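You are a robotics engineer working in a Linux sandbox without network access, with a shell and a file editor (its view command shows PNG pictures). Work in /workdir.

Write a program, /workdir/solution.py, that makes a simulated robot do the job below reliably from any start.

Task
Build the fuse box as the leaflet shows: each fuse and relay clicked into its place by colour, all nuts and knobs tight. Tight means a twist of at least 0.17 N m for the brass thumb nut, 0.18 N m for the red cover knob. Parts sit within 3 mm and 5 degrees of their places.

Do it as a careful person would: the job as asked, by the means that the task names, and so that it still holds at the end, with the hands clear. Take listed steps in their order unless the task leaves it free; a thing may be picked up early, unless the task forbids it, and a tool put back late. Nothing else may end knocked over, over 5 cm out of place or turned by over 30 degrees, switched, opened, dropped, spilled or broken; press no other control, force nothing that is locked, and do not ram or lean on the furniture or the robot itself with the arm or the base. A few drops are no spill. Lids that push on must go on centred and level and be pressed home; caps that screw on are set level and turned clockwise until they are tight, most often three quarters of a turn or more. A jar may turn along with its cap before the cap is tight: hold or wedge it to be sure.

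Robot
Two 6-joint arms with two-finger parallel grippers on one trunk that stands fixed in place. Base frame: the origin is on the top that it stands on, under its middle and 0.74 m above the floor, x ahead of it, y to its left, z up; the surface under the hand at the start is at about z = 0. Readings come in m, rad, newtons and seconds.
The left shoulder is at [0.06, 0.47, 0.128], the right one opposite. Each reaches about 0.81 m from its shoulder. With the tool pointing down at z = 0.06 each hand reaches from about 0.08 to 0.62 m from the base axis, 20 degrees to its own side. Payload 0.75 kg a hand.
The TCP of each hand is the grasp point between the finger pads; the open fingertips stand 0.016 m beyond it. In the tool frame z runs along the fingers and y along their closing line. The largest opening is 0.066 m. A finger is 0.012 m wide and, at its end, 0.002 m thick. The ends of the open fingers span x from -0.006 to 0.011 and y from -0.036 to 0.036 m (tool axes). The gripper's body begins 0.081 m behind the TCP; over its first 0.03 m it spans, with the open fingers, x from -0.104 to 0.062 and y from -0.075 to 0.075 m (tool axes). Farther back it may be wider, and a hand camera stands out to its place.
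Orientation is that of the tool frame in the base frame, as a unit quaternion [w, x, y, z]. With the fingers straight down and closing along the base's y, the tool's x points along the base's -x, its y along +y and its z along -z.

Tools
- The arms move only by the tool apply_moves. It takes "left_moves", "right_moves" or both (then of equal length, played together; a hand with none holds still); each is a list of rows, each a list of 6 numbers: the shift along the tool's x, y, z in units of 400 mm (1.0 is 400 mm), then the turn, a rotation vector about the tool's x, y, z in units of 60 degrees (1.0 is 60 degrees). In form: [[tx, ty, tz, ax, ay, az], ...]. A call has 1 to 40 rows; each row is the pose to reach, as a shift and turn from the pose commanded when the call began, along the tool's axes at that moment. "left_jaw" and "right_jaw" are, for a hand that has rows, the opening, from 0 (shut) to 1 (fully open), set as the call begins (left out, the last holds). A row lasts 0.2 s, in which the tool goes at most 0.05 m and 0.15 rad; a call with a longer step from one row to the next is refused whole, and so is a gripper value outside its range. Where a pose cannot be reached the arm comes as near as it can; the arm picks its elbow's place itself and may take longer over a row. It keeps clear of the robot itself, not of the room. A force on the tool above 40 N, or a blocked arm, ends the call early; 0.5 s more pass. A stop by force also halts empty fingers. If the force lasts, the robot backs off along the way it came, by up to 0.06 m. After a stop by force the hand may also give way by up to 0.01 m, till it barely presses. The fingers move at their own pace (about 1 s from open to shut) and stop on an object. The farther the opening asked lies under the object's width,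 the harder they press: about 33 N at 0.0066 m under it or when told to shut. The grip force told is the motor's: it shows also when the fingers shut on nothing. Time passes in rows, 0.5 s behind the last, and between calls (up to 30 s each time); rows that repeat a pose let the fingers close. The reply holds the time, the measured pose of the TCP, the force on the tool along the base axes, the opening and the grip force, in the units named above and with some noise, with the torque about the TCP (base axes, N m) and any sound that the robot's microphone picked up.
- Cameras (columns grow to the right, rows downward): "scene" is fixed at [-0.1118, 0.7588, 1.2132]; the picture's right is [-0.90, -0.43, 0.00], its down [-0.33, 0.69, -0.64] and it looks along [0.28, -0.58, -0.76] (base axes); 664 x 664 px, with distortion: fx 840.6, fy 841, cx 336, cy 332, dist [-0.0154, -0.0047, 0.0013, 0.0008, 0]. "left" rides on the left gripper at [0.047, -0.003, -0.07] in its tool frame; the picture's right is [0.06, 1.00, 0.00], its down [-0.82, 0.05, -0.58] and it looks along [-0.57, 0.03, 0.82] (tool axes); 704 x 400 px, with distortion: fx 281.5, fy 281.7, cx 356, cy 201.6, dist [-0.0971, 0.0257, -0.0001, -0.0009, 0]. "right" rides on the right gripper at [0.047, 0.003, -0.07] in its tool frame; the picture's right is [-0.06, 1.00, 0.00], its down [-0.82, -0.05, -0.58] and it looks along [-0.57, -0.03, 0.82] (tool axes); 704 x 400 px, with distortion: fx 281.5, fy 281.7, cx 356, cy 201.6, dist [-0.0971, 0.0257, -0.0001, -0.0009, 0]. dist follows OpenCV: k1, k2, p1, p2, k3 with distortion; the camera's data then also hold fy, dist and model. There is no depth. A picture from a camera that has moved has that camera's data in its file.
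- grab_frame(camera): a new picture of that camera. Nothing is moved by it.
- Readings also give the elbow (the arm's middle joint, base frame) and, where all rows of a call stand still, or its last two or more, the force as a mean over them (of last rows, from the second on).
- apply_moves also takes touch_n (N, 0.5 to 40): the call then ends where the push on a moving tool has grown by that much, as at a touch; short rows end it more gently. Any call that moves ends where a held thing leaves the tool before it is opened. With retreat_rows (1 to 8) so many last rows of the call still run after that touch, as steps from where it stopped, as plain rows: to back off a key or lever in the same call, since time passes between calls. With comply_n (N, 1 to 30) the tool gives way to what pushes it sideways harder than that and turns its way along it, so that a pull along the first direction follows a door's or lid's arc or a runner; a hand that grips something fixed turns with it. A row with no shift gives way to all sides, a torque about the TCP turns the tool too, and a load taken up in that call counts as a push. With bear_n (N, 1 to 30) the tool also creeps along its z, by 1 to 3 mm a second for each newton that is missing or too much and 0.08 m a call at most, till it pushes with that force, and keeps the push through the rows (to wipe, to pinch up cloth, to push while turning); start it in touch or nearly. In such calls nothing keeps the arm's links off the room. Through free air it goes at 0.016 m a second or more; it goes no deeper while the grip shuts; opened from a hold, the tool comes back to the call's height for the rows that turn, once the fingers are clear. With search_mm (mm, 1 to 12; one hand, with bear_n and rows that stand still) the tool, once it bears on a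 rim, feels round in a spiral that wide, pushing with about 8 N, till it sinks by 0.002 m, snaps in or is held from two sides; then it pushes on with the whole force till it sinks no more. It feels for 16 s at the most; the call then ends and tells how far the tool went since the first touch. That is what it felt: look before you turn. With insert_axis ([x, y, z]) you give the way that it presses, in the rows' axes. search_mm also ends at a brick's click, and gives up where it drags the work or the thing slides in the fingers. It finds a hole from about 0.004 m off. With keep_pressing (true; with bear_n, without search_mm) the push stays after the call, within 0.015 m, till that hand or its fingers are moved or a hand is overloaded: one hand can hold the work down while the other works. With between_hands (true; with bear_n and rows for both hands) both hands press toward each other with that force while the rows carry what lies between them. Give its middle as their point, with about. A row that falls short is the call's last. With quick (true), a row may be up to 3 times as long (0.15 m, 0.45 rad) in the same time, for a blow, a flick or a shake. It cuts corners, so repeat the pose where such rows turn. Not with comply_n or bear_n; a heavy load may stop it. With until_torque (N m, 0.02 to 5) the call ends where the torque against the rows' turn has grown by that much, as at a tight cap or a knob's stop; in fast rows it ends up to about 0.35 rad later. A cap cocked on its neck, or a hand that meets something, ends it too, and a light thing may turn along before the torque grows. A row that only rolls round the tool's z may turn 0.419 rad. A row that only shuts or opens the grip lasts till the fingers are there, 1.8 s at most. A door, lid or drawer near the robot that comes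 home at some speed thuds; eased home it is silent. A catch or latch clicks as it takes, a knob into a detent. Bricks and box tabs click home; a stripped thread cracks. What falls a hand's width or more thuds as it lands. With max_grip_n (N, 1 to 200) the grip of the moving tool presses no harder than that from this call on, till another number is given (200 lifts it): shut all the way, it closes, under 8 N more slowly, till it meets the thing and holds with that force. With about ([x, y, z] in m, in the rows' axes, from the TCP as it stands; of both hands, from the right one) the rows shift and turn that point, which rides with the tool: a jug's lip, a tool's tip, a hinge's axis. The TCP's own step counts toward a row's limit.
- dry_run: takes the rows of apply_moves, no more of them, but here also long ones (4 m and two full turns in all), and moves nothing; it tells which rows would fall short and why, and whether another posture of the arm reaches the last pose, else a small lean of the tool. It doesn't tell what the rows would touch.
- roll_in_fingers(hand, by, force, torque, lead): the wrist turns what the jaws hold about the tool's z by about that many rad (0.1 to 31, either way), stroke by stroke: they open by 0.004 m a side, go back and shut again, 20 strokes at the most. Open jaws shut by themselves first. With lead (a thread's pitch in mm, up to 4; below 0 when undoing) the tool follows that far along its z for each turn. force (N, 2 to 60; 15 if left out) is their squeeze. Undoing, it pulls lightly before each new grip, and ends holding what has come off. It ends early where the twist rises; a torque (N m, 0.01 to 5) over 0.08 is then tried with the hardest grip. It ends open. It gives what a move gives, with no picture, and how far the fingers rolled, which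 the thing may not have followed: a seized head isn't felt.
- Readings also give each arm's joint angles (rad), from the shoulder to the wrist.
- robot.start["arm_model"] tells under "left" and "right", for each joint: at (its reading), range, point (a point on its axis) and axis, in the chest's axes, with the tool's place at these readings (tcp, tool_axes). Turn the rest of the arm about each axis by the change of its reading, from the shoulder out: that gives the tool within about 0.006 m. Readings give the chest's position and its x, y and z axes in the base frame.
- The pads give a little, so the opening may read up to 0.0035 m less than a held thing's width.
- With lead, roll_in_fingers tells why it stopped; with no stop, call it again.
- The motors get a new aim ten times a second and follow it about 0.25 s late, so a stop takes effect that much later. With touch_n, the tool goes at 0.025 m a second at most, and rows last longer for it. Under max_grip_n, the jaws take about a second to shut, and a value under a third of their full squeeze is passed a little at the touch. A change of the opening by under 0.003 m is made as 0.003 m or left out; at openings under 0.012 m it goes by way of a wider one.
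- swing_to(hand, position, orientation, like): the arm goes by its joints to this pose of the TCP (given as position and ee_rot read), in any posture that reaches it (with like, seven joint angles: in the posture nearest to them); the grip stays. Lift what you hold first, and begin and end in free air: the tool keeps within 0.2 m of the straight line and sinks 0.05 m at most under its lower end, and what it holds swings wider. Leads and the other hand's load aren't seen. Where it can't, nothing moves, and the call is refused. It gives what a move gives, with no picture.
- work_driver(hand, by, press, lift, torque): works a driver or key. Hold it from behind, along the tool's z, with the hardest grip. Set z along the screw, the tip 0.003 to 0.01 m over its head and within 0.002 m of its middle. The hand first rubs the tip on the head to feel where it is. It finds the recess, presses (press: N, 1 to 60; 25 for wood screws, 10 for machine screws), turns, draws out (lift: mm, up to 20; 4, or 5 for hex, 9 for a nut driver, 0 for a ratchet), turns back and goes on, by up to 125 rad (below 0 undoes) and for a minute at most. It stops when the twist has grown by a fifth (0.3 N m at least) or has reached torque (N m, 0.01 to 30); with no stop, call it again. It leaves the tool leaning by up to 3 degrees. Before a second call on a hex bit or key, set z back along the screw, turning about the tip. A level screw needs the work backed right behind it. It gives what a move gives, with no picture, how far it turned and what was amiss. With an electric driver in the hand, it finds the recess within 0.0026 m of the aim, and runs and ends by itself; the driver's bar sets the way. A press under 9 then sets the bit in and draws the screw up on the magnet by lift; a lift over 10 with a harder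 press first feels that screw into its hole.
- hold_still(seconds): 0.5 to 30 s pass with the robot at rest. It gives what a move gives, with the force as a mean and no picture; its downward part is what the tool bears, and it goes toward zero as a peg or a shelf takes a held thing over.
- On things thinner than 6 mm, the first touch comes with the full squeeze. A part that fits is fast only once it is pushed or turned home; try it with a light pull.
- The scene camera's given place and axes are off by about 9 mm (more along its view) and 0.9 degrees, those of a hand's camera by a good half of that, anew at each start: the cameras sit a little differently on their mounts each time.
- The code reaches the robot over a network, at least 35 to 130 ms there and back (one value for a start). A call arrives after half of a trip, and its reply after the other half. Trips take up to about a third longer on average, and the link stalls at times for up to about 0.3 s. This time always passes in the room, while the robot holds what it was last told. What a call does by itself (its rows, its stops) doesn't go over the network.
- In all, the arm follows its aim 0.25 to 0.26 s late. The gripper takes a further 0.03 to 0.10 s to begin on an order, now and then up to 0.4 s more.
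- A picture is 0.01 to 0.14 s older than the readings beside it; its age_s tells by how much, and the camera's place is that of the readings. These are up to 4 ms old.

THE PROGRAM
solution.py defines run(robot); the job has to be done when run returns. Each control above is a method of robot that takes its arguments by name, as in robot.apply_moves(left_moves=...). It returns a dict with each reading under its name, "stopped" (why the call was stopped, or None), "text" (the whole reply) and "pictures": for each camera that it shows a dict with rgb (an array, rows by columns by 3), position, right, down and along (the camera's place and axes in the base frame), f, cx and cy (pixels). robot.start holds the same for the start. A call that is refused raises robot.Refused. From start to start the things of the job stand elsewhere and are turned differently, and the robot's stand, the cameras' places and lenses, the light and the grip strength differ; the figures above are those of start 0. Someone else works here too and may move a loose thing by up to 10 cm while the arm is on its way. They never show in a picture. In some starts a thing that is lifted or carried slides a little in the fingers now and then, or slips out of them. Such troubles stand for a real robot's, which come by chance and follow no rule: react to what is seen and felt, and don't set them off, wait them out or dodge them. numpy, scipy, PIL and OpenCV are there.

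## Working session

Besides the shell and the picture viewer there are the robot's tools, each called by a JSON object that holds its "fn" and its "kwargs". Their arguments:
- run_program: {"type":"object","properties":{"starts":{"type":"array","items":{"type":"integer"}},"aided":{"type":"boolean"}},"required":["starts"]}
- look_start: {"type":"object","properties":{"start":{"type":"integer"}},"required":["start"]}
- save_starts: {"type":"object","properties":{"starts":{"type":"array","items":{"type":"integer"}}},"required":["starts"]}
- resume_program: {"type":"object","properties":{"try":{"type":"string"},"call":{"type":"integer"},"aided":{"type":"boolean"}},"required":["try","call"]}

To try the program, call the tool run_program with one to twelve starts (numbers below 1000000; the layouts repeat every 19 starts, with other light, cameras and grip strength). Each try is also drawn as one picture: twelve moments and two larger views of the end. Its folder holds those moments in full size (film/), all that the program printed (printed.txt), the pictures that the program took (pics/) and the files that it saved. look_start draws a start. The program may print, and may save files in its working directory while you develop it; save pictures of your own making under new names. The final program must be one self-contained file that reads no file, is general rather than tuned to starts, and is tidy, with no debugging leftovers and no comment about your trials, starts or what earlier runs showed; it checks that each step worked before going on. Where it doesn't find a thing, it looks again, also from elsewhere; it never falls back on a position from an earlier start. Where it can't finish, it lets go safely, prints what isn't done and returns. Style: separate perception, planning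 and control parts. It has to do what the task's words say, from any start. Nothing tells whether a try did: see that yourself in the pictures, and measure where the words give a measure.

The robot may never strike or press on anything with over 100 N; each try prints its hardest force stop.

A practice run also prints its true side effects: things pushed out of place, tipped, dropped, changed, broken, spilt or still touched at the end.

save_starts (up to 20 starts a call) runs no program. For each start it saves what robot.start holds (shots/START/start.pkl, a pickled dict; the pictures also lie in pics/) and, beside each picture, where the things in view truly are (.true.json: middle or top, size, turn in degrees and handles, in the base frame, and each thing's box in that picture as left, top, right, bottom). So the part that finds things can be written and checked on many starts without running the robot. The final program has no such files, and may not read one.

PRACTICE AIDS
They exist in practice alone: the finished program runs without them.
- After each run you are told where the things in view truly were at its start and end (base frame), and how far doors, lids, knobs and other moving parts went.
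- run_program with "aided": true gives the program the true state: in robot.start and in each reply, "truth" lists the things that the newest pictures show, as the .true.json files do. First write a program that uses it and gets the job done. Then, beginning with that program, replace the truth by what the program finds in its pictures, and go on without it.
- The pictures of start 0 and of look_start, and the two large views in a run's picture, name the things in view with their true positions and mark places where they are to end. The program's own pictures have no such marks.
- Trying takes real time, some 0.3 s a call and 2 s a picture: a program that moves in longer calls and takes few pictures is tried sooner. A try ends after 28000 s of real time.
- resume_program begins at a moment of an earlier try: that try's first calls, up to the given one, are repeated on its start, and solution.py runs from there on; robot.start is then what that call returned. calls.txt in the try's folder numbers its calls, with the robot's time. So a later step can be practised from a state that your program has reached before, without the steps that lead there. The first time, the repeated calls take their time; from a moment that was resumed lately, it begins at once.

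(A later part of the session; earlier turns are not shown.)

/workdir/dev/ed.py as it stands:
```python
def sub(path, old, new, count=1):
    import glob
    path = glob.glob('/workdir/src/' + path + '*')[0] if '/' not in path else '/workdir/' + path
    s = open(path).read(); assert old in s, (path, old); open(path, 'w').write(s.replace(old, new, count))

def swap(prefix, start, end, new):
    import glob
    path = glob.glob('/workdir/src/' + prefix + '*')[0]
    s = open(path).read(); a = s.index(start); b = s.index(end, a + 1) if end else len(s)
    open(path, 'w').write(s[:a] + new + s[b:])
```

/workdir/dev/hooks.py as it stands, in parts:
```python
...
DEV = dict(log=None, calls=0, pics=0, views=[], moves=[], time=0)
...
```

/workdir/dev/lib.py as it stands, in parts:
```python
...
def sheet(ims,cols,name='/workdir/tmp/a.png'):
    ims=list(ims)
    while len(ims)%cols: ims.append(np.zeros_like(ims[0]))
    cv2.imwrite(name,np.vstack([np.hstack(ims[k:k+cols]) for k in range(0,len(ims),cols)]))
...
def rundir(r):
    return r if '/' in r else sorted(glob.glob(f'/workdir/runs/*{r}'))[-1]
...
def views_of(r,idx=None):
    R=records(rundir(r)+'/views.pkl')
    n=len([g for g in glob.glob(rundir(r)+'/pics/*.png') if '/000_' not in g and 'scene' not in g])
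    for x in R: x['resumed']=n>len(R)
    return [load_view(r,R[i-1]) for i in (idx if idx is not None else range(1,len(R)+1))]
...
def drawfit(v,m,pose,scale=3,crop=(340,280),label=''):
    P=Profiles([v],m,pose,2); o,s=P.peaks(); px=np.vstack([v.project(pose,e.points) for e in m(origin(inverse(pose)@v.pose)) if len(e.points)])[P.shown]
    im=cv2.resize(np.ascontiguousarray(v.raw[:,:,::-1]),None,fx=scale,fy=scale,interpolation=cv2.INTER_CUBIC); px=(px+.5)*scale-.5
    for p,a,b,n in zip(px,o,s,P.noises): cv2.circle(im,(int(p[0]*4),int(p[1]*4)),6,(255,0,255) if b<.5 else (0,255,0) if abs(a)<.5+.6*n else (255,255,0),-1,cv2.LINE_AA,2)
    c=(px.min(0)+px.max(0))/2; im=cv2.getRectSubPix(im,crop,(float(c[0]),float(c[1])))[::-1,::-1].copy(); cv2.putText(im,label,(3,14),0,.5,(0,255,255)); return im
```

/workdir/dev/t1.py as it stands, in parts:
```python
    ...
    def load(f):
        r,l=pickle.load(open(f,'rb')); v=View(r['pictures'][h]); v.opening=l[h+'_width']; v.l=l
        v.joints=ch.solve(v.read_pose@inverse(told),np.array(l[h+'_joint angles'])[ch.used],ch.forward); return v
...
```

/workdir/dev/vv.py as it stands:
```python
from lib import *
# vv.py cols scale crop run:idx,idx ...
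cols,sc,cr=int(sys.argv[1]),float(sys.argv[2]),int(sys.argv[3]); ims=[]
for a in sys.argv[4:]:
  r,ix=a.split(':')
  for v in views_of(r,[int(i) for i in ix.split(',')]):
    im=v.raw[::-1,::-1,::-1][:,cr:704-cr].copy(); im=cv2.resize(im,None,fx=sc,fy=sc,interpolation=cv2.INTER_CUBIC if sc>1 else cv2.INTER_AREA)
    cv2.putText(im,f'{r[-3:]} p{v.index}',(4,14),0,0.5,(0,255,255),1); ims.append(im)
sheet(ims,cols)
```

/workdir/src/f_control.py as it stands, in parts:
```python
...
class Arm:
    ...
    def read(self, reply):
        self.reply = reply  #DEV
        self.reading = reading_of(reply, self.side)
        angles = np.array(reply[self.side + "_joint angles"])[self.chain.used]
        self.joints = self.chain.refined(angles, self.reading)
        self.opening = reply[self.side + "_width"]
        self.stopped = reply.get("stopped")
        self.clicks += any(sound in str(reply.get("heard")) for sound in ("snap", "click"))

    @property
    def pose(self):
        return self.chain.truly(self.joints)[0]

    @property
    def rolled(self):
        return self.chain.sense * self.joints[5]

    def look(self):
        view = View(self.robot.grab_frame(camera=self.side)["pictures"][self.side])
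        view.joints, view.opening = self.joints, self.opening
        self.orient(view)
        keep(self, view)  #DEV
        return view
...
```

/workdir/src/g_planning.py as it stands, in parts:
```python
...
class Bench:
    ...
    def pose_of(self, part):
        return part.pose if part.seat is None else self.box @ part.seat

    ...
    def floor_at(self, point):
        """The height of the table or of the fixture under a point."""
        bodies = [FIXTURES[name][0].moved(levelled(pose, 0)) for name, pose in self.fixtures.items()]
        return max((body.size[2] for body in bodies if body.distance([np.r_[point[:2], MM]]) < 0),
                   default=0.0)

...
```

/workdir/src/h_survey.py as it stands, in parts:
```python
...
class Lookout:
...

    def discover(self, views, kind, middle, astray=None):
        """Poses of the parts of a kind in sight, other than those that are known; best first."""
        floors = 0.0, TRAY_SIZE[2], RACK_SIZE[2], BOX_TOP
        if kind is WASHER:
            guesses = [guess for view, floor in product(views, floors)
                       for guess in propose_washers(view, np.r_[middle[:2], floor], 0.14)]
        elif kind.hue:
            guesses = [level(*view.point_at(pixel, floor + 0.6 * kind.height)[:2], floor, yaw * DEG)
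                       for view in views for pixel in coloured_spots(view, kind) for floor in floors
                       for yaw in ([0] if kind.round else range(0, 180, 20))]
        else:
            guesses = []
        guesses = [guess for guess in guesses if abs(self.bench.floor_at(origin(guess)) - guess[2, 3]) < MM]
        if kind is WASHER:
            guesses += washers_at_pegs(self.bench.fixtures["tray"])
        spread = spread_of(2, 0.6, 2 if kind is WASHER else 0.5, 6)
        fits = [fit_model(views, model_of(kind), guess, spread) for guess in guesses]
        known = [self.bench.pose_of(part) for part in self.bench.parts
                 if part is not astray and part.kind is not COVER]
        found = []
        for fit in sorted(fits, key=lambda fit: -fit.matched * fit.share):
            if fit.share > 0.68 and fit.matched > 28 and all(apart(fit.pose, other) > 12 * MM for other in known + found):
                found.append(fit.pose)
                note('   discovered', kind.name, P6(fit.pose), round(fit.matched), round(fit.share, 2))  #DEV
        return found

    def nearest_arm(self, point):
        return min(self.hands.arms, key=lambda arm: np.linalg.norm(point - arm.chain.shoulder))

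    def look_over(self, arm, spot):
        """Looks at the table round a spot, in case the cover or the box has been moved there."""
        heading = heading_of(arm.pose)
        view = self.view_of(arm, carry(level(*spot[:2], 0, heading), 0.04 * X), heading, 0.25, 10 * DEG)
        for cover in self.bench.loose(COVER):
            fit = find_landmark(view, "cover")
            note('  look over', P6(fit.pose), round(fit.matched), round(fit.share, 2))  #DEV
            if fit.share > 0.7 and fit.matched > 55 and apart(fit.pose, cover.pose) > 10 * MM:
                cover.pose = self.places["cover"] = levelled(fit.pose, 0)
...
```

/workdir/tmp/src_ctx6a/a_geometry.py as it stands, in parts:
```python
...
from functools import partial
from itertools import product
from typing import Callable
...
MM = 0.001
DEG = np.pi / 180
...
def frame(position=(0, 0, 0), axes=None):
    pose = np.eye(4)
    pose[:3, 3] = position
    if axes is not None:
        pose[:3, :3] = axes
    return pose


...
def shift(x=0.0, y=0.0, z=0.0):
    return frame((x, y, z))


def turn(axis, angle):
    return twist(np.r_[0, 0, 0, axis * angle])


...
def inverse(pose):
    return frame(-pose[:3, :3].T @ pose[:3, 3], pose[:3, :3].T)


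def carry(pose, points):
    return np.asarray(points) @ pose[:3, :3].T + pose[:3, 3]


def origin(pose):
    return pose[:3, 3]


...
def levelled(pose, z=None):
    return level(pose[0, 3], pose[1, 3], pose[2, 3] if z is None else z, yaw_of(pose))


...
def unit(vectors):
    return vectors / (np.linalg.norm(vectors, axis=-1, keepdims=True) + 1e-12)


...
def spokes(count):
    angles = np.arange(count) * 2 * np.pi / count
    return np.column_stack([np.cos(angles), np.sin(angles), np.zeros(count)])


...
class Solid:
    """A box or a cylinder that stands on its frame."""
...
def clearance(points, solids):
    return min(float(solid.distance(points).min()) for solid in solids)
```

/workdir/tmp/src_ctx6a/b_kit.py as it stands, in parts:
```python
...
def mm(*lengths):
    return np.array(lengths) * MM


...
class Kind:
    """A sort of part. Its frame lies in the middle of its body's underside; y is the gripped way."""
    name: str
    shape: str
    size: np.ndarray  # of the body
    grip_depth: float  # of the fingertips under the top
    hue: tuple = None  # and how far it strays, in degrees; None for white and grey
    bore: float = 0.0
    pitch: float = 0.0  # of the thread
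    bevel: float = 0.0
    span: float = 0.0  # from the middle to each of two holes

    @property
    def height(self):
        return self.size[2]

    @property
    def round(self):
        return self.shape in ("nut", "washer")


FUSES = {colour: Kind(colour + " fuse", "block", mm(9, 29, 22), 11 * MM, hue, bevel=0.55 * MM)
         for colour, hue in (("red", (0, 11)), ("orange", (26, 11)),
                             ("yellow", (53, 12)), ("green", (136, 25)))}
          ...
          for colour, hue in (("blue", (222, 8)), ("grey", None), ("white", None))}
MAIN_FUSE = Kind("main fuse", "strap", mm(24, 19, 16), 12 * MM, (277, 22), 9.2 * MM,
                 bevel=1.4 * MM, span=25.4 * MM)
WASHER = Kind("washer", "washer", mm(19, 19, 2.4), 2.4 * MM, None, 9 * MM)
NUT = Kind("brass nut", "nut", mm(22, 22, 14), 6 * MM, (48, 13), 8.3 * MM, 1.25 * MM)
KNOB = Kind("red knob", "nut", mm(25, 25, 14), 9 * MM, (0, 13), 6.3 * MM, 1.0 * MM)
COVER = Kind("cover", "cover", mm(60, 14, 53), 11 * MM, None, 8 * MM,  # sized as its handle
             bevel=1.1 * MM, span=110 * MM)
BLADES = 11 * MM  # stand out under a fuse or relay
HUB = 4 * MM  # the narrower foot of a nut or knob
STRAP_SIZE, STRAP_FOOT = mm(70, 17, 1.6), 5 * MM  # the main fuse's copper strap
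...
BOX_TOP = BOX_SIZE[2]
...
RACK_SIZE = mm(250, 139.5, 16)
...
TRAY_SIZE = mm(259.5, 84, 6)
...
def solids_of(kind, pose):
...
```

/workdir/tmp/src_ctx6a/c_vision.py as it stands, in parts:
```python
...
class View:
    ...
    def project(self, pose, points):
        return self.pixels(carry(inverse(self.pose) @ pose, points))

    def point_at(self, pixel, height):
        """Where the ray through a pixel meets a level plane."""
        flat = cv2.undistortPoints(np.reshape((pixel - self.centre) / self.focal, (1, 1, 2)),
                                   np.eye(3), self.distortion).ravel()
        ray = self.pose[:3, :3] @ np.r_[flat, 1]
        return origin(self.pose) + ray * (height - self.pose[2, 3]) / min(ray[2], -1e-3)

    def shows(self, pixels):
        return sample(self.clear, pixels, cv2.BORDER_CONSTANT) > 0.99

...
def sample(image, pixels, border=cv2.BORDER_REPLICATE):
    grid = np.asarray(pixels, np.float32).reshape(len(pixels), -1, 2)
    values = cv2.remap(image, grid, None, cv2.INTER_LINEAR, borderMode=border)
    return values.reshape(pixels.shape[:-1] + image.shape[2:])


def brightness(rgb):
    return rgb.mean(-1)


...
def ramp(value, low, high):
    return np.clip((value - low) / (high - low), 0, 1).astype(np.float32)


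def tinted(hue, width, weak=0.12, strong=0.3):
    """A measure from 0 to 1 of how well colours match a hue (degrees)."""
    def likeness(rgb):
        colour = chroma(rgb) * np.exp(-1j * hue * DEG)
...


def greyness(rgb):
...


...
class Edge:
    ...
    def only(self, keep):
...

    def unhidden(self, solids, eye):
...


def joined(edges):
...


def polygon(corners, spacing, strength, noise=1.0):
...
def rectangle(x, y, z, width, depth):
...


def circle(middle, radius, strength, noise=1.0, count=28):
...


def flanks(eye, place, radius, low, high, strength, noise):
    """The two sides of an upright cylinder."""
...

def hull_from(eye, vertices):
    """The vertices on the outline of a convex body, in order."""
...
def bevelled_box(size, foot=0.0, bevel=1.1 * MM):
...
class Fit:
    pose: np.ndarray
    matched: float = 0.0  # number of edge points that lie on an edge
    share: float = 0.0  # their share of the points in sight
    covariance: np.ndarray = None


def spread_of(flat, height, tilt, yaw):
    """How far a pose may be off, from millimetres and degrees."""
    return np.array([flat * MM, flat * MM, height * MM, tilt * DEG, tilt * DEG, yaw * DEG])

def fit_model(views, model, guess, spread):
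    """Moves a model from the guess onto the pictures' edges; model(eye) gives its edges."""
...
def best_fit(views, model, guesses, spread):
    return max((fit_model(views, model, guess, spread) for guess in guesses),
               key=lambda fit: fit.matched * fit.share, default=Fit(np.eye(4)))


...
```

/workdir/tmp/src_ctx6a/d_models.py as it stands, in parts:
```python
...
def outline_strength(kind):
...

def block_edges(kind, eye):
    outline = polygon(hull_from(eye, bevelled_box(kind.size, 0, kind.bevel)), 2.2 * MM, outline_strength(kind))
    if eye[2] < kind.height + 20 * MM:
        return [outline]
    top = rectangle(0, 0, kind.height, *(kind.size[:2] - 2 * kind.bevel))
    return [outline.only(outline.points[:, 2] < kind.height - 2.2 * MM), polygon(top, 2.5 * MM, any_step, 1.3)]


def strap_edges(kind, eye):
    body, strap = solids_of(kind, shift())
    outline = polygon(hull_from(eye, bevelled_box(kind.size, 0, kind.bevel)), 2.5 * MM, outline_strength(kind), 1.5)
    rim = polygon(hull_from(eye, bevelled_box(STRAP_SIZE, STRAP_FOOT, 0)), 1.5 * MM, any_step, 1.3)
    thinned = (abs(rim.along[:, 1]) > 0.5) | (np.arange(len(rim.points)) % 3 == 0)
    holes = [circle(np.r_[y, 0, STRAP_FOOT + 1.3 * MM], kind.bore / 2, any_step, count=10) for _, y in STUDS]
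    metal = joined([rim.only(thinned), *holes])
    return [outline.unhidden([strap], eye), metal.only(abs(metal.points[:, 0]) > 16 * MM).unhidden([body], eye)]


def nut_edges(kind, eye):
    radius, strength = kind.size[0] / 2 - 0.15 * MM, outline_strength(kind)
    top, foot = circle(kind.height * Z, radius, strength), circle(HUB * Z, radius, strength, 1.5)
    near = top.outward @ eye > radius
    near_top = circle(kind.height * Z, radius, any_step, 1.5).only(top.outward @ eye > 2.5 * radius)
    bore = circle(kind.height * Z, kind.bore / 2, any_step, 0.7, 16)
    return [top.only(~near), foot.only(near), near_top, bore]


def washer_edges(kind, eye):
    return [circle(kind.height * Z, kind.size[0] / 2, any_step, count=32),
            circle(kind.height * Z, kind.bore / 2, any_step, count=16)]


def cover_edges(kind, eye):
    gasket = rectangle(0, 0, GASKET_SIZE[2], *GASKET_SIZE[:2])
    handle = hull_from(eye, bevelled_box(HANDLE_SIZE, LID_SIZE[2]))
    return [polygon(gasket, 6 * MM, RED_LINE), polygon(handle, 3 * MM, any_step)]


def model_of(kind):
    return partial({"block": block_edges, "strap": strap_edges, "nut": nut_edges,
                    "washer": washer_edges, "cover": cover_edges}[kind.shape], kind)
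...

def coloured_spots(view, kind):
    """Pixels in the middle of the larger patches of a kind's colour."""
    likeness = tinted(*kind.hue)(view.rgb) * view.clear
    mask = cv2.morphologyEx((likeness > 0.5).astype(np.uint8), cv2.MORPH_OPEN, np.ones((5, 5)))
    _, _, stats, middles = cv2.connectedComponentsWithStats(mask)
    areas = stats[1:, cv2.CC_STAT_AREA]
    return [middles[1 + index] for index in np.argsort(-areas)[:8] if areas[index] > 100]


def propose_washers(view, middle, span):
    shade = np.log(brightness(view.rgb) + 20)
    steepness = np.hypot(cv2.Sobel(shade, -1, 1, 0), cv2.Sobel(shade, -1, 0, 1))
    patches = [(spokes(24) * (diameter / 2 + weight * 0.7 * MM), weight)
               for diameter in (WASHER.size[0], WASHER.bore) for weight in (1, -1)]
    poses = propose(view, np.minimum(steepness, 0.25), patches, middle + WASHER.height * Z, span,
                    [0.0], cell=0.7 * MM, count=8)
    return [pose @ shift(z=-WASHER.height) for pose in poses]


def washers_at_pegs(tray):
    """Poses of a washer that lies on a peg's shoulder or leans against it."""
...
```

View /workdir/tmp/a.png

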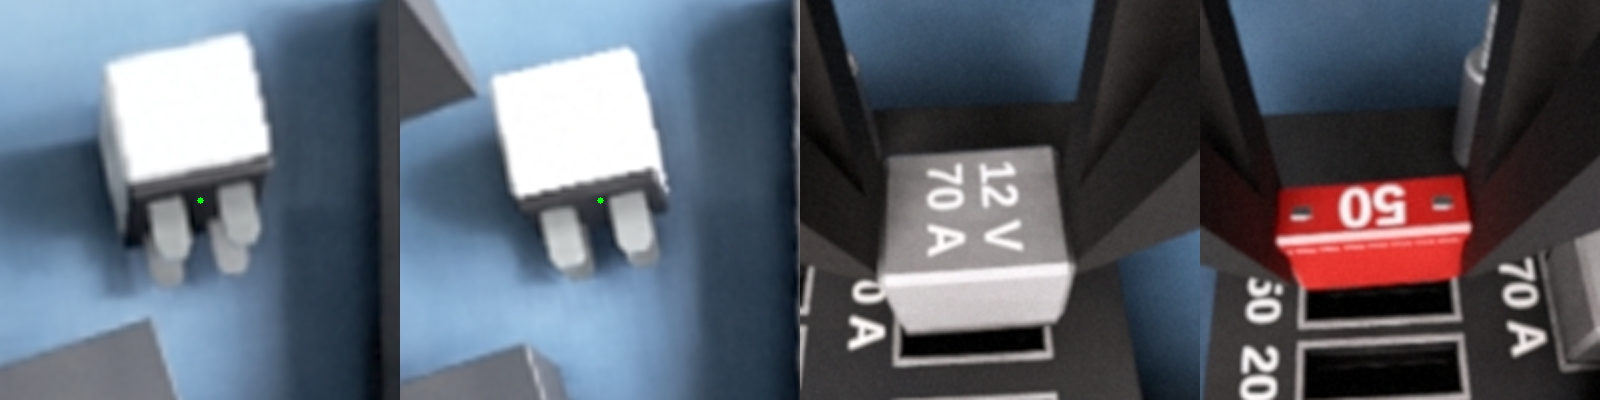

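```bash
cd /workdir/dev; cat > p2.py <<'E'
from ed import *
sub('b_','''    span: float = 0.0  # from the middle to each of two holes
''','''    span: float = 0.0  # from the middle to each of two holes
    base: float = 0.0  # the height of a black plate under the coloured body
    blades: tuple = ()  # x, y and width of each
''')
swap('b_','FUSES = {','MAIN_FUSE =','''FUSES = {colour: Kind(colour + " fuse", "block", mm(9, 29, 22), 11 * MM, hue, bevel=0.55 * MM,
                      blades=mm((0, -8, 8), (0, 8, 8)))
         for colour, hue in (("red", (0, 11)), ("orange", (26, 11)),
                             ("yellow", (53, 12)), ("green", (136, 25)))}
RELAYS = {colour: Kind(colour + " relay", "block", mm(22, 28, 26), 13 * MM, hue, bevel=1.25 * MM,
                       base=2.5 * MM, blades=mm(*product((-6, 6), (-6.6, 6.6), [6.4])))
          for colour, hue in (("blue", (222, 8)), ("grey", None), ("white", None))}
''')
sub('b_','''    @property
    def round(self):''','''    @property
    def middle(self):
        return self.height / 2 * Z

    @property
    def round(self):''')
sub('b_','HUB = 4 * MM  # the narrower','HUB, HUB_RADIUS = mm(4, 7.5)  # the narrower')
sub('c_','''    def point_at(self, pixel, height):
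        """Where the ray through a pixel meets a level plane."""
''','''    def ray(self, pixel):
''')
sub('c_','''        ray = self.pose[:3, :3] @ np.r_[flat, 1]
        return origin(self.pose) + ray * (height - self.pose[2, 3]) / min(ray[2], -1e-3)
''','''        return unit(self.pose[:3, :3] @ np.r_[flat, 1])
''')
sub('c_','''    covariance: np.ndarray = None
''','''    covariance: np.ndarray = None

    @property
    def score(self):
        return self.matched * self.share
''')
sub('c_','key=lambda fit: fit.matched * fit.share, default','key=lambda fit: fit.score, default')
swap('d_','def block_edges','def strap_edges','''def block_edges(kind, eye):
    body = bevelled_box(kind.size - kind.base * Z, kind.base, kind.bevel)
    outline = polygon(hull_from(eye, body), 2.2 * MM, outline_strength(kind))
    if unit(eye)[2] < 0.75:
        corners = [(0, -0.5, 0), (0, -0.5, -1), (0, 0.5, -1), (0, 0.5, 0)]
        blades = joined([polygon(np.multiply(corners, (0, width, BLADES)) + (x, y, 0), 2.5 * MM, any_step)
                         for x, y, width in kind.blades if x * eye[0] >= 0])
        return [outline, blades.only(blades.points[:, 2] < 0).unhidden([Solid(shift(), kind.size)], eye)]
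    top = rectangle(0, 0, kind.height, *(kind.size[:2] - 2 * kind.bevel))
    return [outline.only(outline.points[:, 2] < kind.height - 2.2 * MM), polygon(top, 2.5 * MM, any_step, 1.3)]


''')
swap('d_','def nut_edges','def cover_edges','''def nut_edges(kind, eye):
    radius, strength = kind.size[0] / 2 - 0.15 * MM, outline_strength(kind)
    face, back, mouth = (kind.height, HUB, kind.height) if eye[2] > HUB else (HUB, kind.height, 0)
    near = spokes(28) @ eye > radius
    edges = [circle(face * Z, radius, strength).only(~near),
             circle(back * Z, radius, strength, 1.5).only(near),
             circle(face * Z, radius, any_step, 1.5).only(spokes(28) @ eye > 2.5 * radius),
             circle(mouth * Z, kind.bore / 2, any_step, 0.7, 16)]
    if unit(eye)[2] < 0.6:
        hub = [flanks(eye, (0, 0), HUB_RADIUS, 0, HUB, any_step, 1), circle(0 * Z, HUB_RADIUS, any_step, count=20)]
        body = Solid(shift(z=HUB), kind.size - HUB * Z)
        edges[3:] = [flanks(eye, (0, 0), radius, HUB, kind.height, strength, 1.5),
                     joined(hub).unhidden([body], eye), *edges[3:] * int(abs(unit(eye)[2]) > 0.3)]
    return edges


def washer_edges(kind, eye):
    face = kind.height * Z * (eye[2] > 0)
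    return [circle(face, kind.size[0] / 2, any_step, count=32), circle(face, kind.bore / 2, any_step, count=16)]


''')
swap('d_','def coloured_spots','def propose_washers','''def likeness_of(view, kind):
    """How much each pixel looks like a kind of part, from 0 to 1."""
    if kind.hue is None:
        return greyness(view.rgb) * ramp(brightness(view.rgb), 0, 255)
    return tinted(*kind.hue, weak=0.1, strong=0.85)(view.rgb)


def rays_to_patches(view, likeness):
    """Rays through the middles of part-sized patches that stand out."""
    middles = []
    for least in np.arange(0.2, 0.95, 0.07):
        mask = cv2.morphologyEx(np.uint8(likeness * view.clear > least), cv2.MORPH_OPEN, np.ones((3, 3)))
        _, _, stats, centroids = cv2.connectedComponentsWithStats(mask)
        for area, middle in zip(stats[:, cv2.CC_STAT_AREA], centroids):
            if 60 < area < 4500 and all(np.hypot(*(middle - other)) > 5 for other in middles):
                middles.append(middle)
    return [view.ray(middle) for middle in middles]


def crossings(views, rays):
    """Points where the rays of two views nearly meet; the closest meetings first."""
    found, points = [], []
    for first, second in combinations(range(len(views)), 2):
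        eyes = np.array([origin(views[first].pose), origin(views[second].pose)])
        for pair in map(np.array, product(rays[first], rays[second])):
            lengths = np.linalg.lstsq(pair.T * [1, -1], eyes[1] - eyes[0], rcond=None)[0]
            ends = eyes + pair * lengths[:, None]
            found.append((np.linalg.norm(ends[0] - ends[1]), ends.mean(0)))
    for miss, point in sorted(found, key=lambda item: item[0]):
        if miss < 6 * MM and all(np.linalg.norm(point - other) > 3 * MM for other in points):
            points.append(point)
    return points


def stances_of(kind):
    """Rotations that cover all the ways that a part may lie."""
    rolls = [0] if kind.round else range(0, 180, 30)
    angles = [(yaw, tip, roll) for tip in range(0, 181, 30) for roll in rolls[:6 if tip % 180 else 1]
              for yaw in range(0, 360 if tip % 180 else 1 if kind.round else 180, 20)]
    return Rotation.from_euler("ZYZ", angles, degrees=True).as_matrix()


def propose_parts(views, kind, is_possible, count=4):
    """For each of a few places, the poses in which a part best fills its colour in all views."""
    images = [likeness_of(view, kind) for view in views]
    stances, rated = stances_of(kind), []
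    skin = (Solid(shift(), kind.size, kind.round).points() - kind.middle) @ stances.transpose(0, 2, 1)
    for middle in filter(is_possible, crossings(views, list(map(rays_to_patches, views, images)))):
        scores = 0.03 * abs(stances[:, 2]).max(1) ** 8
        for (view, image), (scale, weight) in product(zip(views, images), ((0.8, 1), (1.5, -0.6))):
            pixels = view.project(frame(middle), scale * skin)
            scores += weight * np.where(view.shows(pixels), sample(image, pixels), 0.3).mean(1) / len(views)
        rated.append((scores.max(), middle, np.argsort(-scores)[:10]))
    places, proposals = [], []
    for _, middle, best in sorted(rated, key=lambda item: -item[0]):
        if all(np.linalg.norm(middle - place) > 10 * MM for place in places):
            places.append(middle)
            proposals.append([frame(middle, axes) @ frame(-kind.middle) for axes in stances[best]])
    return proposals[:count]


def fit_any_way_up(views, kind, guesses):
    """The best fit near the guesses or turned over from there."""
    rough = best_fit(views, model_of(kind), guesses, spread_of(2, 2, 7, 7)).pose
    turns = [turn(Y, quarter * np.pi / 2) for quarter in range(4)] + [turn(X, side * np.pi / 2) for side in (-1, 1)]
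    middle = frame(kind.middle + (HUB if kind.shape == "nut" else kind.base) / 2 * Z)
    guesses = [rough @ middle @ turned @ inverse(middle) for turned in turns]
    return best_fit(views, model_of(kind), guesses, spread_of(1.5, 1.5, 6, 6))


''')
sub('a_','from itertools import product','from itertools import combinations, product')
swap('h_','    def discover','    def nearest_arm','''    def discover(self, views, kind, middle, astray=None):
        """Poses of the parts of a kind near a point, other than those that are known; best first."""
        known = [carry(self.bench.pose_of(part), part.kind.middle) for part in self.bench.parts
                 if part is not astray and part.kind is not COVER]
        solids = self.bench.solids(astray)

        def is_possible(point):
            return (np.hypot(*(point - middle)[:2]) < 0.16 and -5 * MM < point[2] < 0.09
                    and all(np.linalg.norm(point - other) > 7 * MM for other in known)
                    and clearance(point[None], solids) > kind.size.min() / 2 - 7 * MM)

        fits = [fit_any_way_up(views, kind, guesses) for guesses in propose_parts(views, kind, is_possible)]
        fits = [self.steadied(views, kind, fit) for fit in fits]
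        if kind is WASHER:
            guesses = [guess for view, floor in product(views, (0, TRAY_SIZE[2], RACK_SIZE[2], BOX_TOP))
                       for guess in propose_washers(view, np.r_[middle[:2], floor], 0.14)
                       if abs(self.bench.floor_at(origin(guess)) - floor) < MM]
            fits += [fit_model(views, model_of(kind), guess, spread_of(2, 0.6, 2, 6))
                     for guess in guesses + washers_at_pegs(self.bench.fixtures["tray"])]
        found = []
        for fit in sorted(fits, key=lambda fit: -fit.score):
            if fit.share > 0.6 and fit.matched > 30 and is_possible(carry(fit.pose, kind.middle)):
                found.append(fit.pose)
                known.append(carry(fit.pose, kind.middle))
                solids += solids_of(kind, fit.pose)
                note('   discovered', kind.name, carry(fit.pose, kind.middle) * 1000, fit.pose[2, :3], round(fit.matched), round(fit.share, 2))  #DEV
        self.fits = fits  #DEV
        return found

    def steadied(self, views, kind, fit):
        """A fit that nearly stands on a floor, made again standing on it."""
        floor = self.bench.floor_at(origin(fit.pose)) + BLADES * (kind.shape == "block")
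        if fit.pose[2, 2] < np.cos(8 * DEG) or abs(fit.pose[2, 3] - floor) > 3 * MM:
            return fit
        return fit_model(views, model_of(kind), levelled(fit.pose, floor), spread_of(1, 0.6, 0.5, 2))

''')
E
python3 p2.py; cat > d1.py <<'E'
exec(open('/workdir/dev/lib.py').read())
import io,re,types,os
note=lambda *a:None
KINDS={k.name:k for k in [*FUSES.values(), *RELAYS.values(), MAIN_FUSE, WASHER, NUT, KNOB, COVER]}
def cp(r,call):
    class U(pickle.Unpickler):
        def persistent_load(s,i): return KINDS.get(i)
        def find_class(s,m,n): return globals()[n] if n in('Fitter','Bench','Hands','Lookout','Arm','Chain','Part','Way','Sighting','Fit','Solid') else super().find_class(m,n)
    return U(open(f'{rundir(r)}/cp_{call}.pkl','rb')).load()
def cps(r,name=''): return [(int(re.match(r'\[(\d+)\|p(\d+)',l).group(1)),int(re.match(r'\[(\d+)\|p(\d+)',l).group(2))) for l in open(rundir(r)+'/log.txt') if 'CHECKPOINT' in l and name in l]
E
cat > d2.py <<'E'
exec(open('/workdir/dev/d1.py').read())
ims=[]
for r,k,idx in(('016_start60',1,(65,66,67)),('016_start61',0,(79,80,81)),('016_start74',0,(73,74,75)),('015_start53',0,(35,36,37))):
    F=cp(r,cps(r,'setback')[k][0]); part=F.hands.part; mid=origin(F.hands.held_pose); vs=views_of(r,idx[:2]); t=time.time()
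    found=F.lookout.discover(vs,part.kind,mid,part); fits=sorted(F.lookout.fits,key=lambda f:-f.score)
    print(r,part.kind.name,len(found),round(time.time()-t,1),'dropped at',mid*1000)
    for f in fits[:3]: print('   ',carry(f.pose,part.kind.middle)*1000,f.pose[2,:3],round(f.matched),round(f.share,2))
    ims+=[drawfit(v,model_of(part.kind),fits[0].pose,4,(300,280)) for v in vs]
sheet(ims,4)
E
python3 d2.py
```

```text
Traceback (most recent call last):
  File "/workdir/dev/d2.py", line 4, in <module>
    F=cp(r,cps(r,'setback')[k][0]); part=F.hands.part; mid=origin(F.hands.held_pose); vs=views_of(r,idx[:2]); t=time.time()
  File "<string>", line 9, in cp
  File "<string>", line 8, in find_class
ModuleNotFoundError: No module named '<run_path>'
```

View /workdir/tmp/a.png

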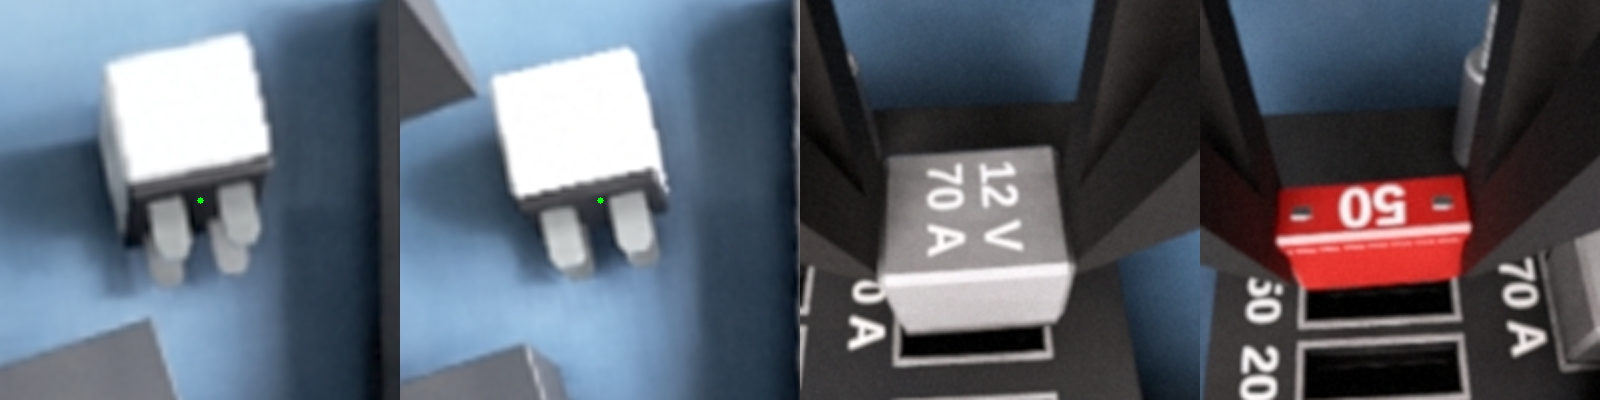

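```bash
cd /workdir/dev; sed -i "s/if n in('Fitter'.*'Solid') else/if m=='<run_path>' else/" d1.py; python3 d2.py
```

```text
016_start60 brass nut 1 1.8 dropped at [ 300.13 -199.53   80.17]
    [ 291.59 -171.2    40.57] [-1.   -0.01  0.02] 126 0.78
    [ 290.54 -172.76   47.49] [-1.    0.    0.03] 104 0.65
016_start61 white relay 3 3.1 dropped at [ 228.66 -212.25   74.91]
    [ 139.03 -122.68   54.9 ] [-0.49 -0.13 -0.86] 113 0.74
    [ 142.08 -126.67   54.7 ] [0. 0. 1.] 99 0.75
    [ 151.   -150.28   80.59] [-0.99 -0.09 -0.09] 97 0.64
016_start74 grey relay 1 2.9 dropped at [ 288.18 -238.96   84.  ]
    [ 289.76 -288.32   41.27] [-0.11 -0.   -0.99] 88 0.73
    [ 289.69 -288.32   41.87] [ 0.11  0.   -0.99] 88 0.73
    [ 291.45 -286.66   26.48] [ 0.98  0.19 -0.12] 60 0.45
015_start53 washer 4 2.0 dropped at [ 220.72 -155.3    69.68]
    [ 275.47 -151.3    30.14] [-0.9  -0.05 -0.44] 82 0.85
    [277.09 -44.43  27.5 ] [-0.97  0.03 -0.23] 73 0.76
    [ 233.21 -118.64   29.69] [-0.89  0.42  0.17] 64 0.67
```

```bash
cd /workdir/dev; cp ../tmp/a.png ../tmp/b.png; python3 vv.py 2 0.852 0 016_start61:79,80 015_start53:35,36; python3 -c "
import cv2,numpy as np
a=cv2.imread('../tmp/a.png');b=cv2.imread('../tmp/b.png');cv2.imwrite('../tmp/a.png',np.vstack([b,cv2.resize(a,(1200,a.shape[0]))]))"
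```

```text
(no output)
```

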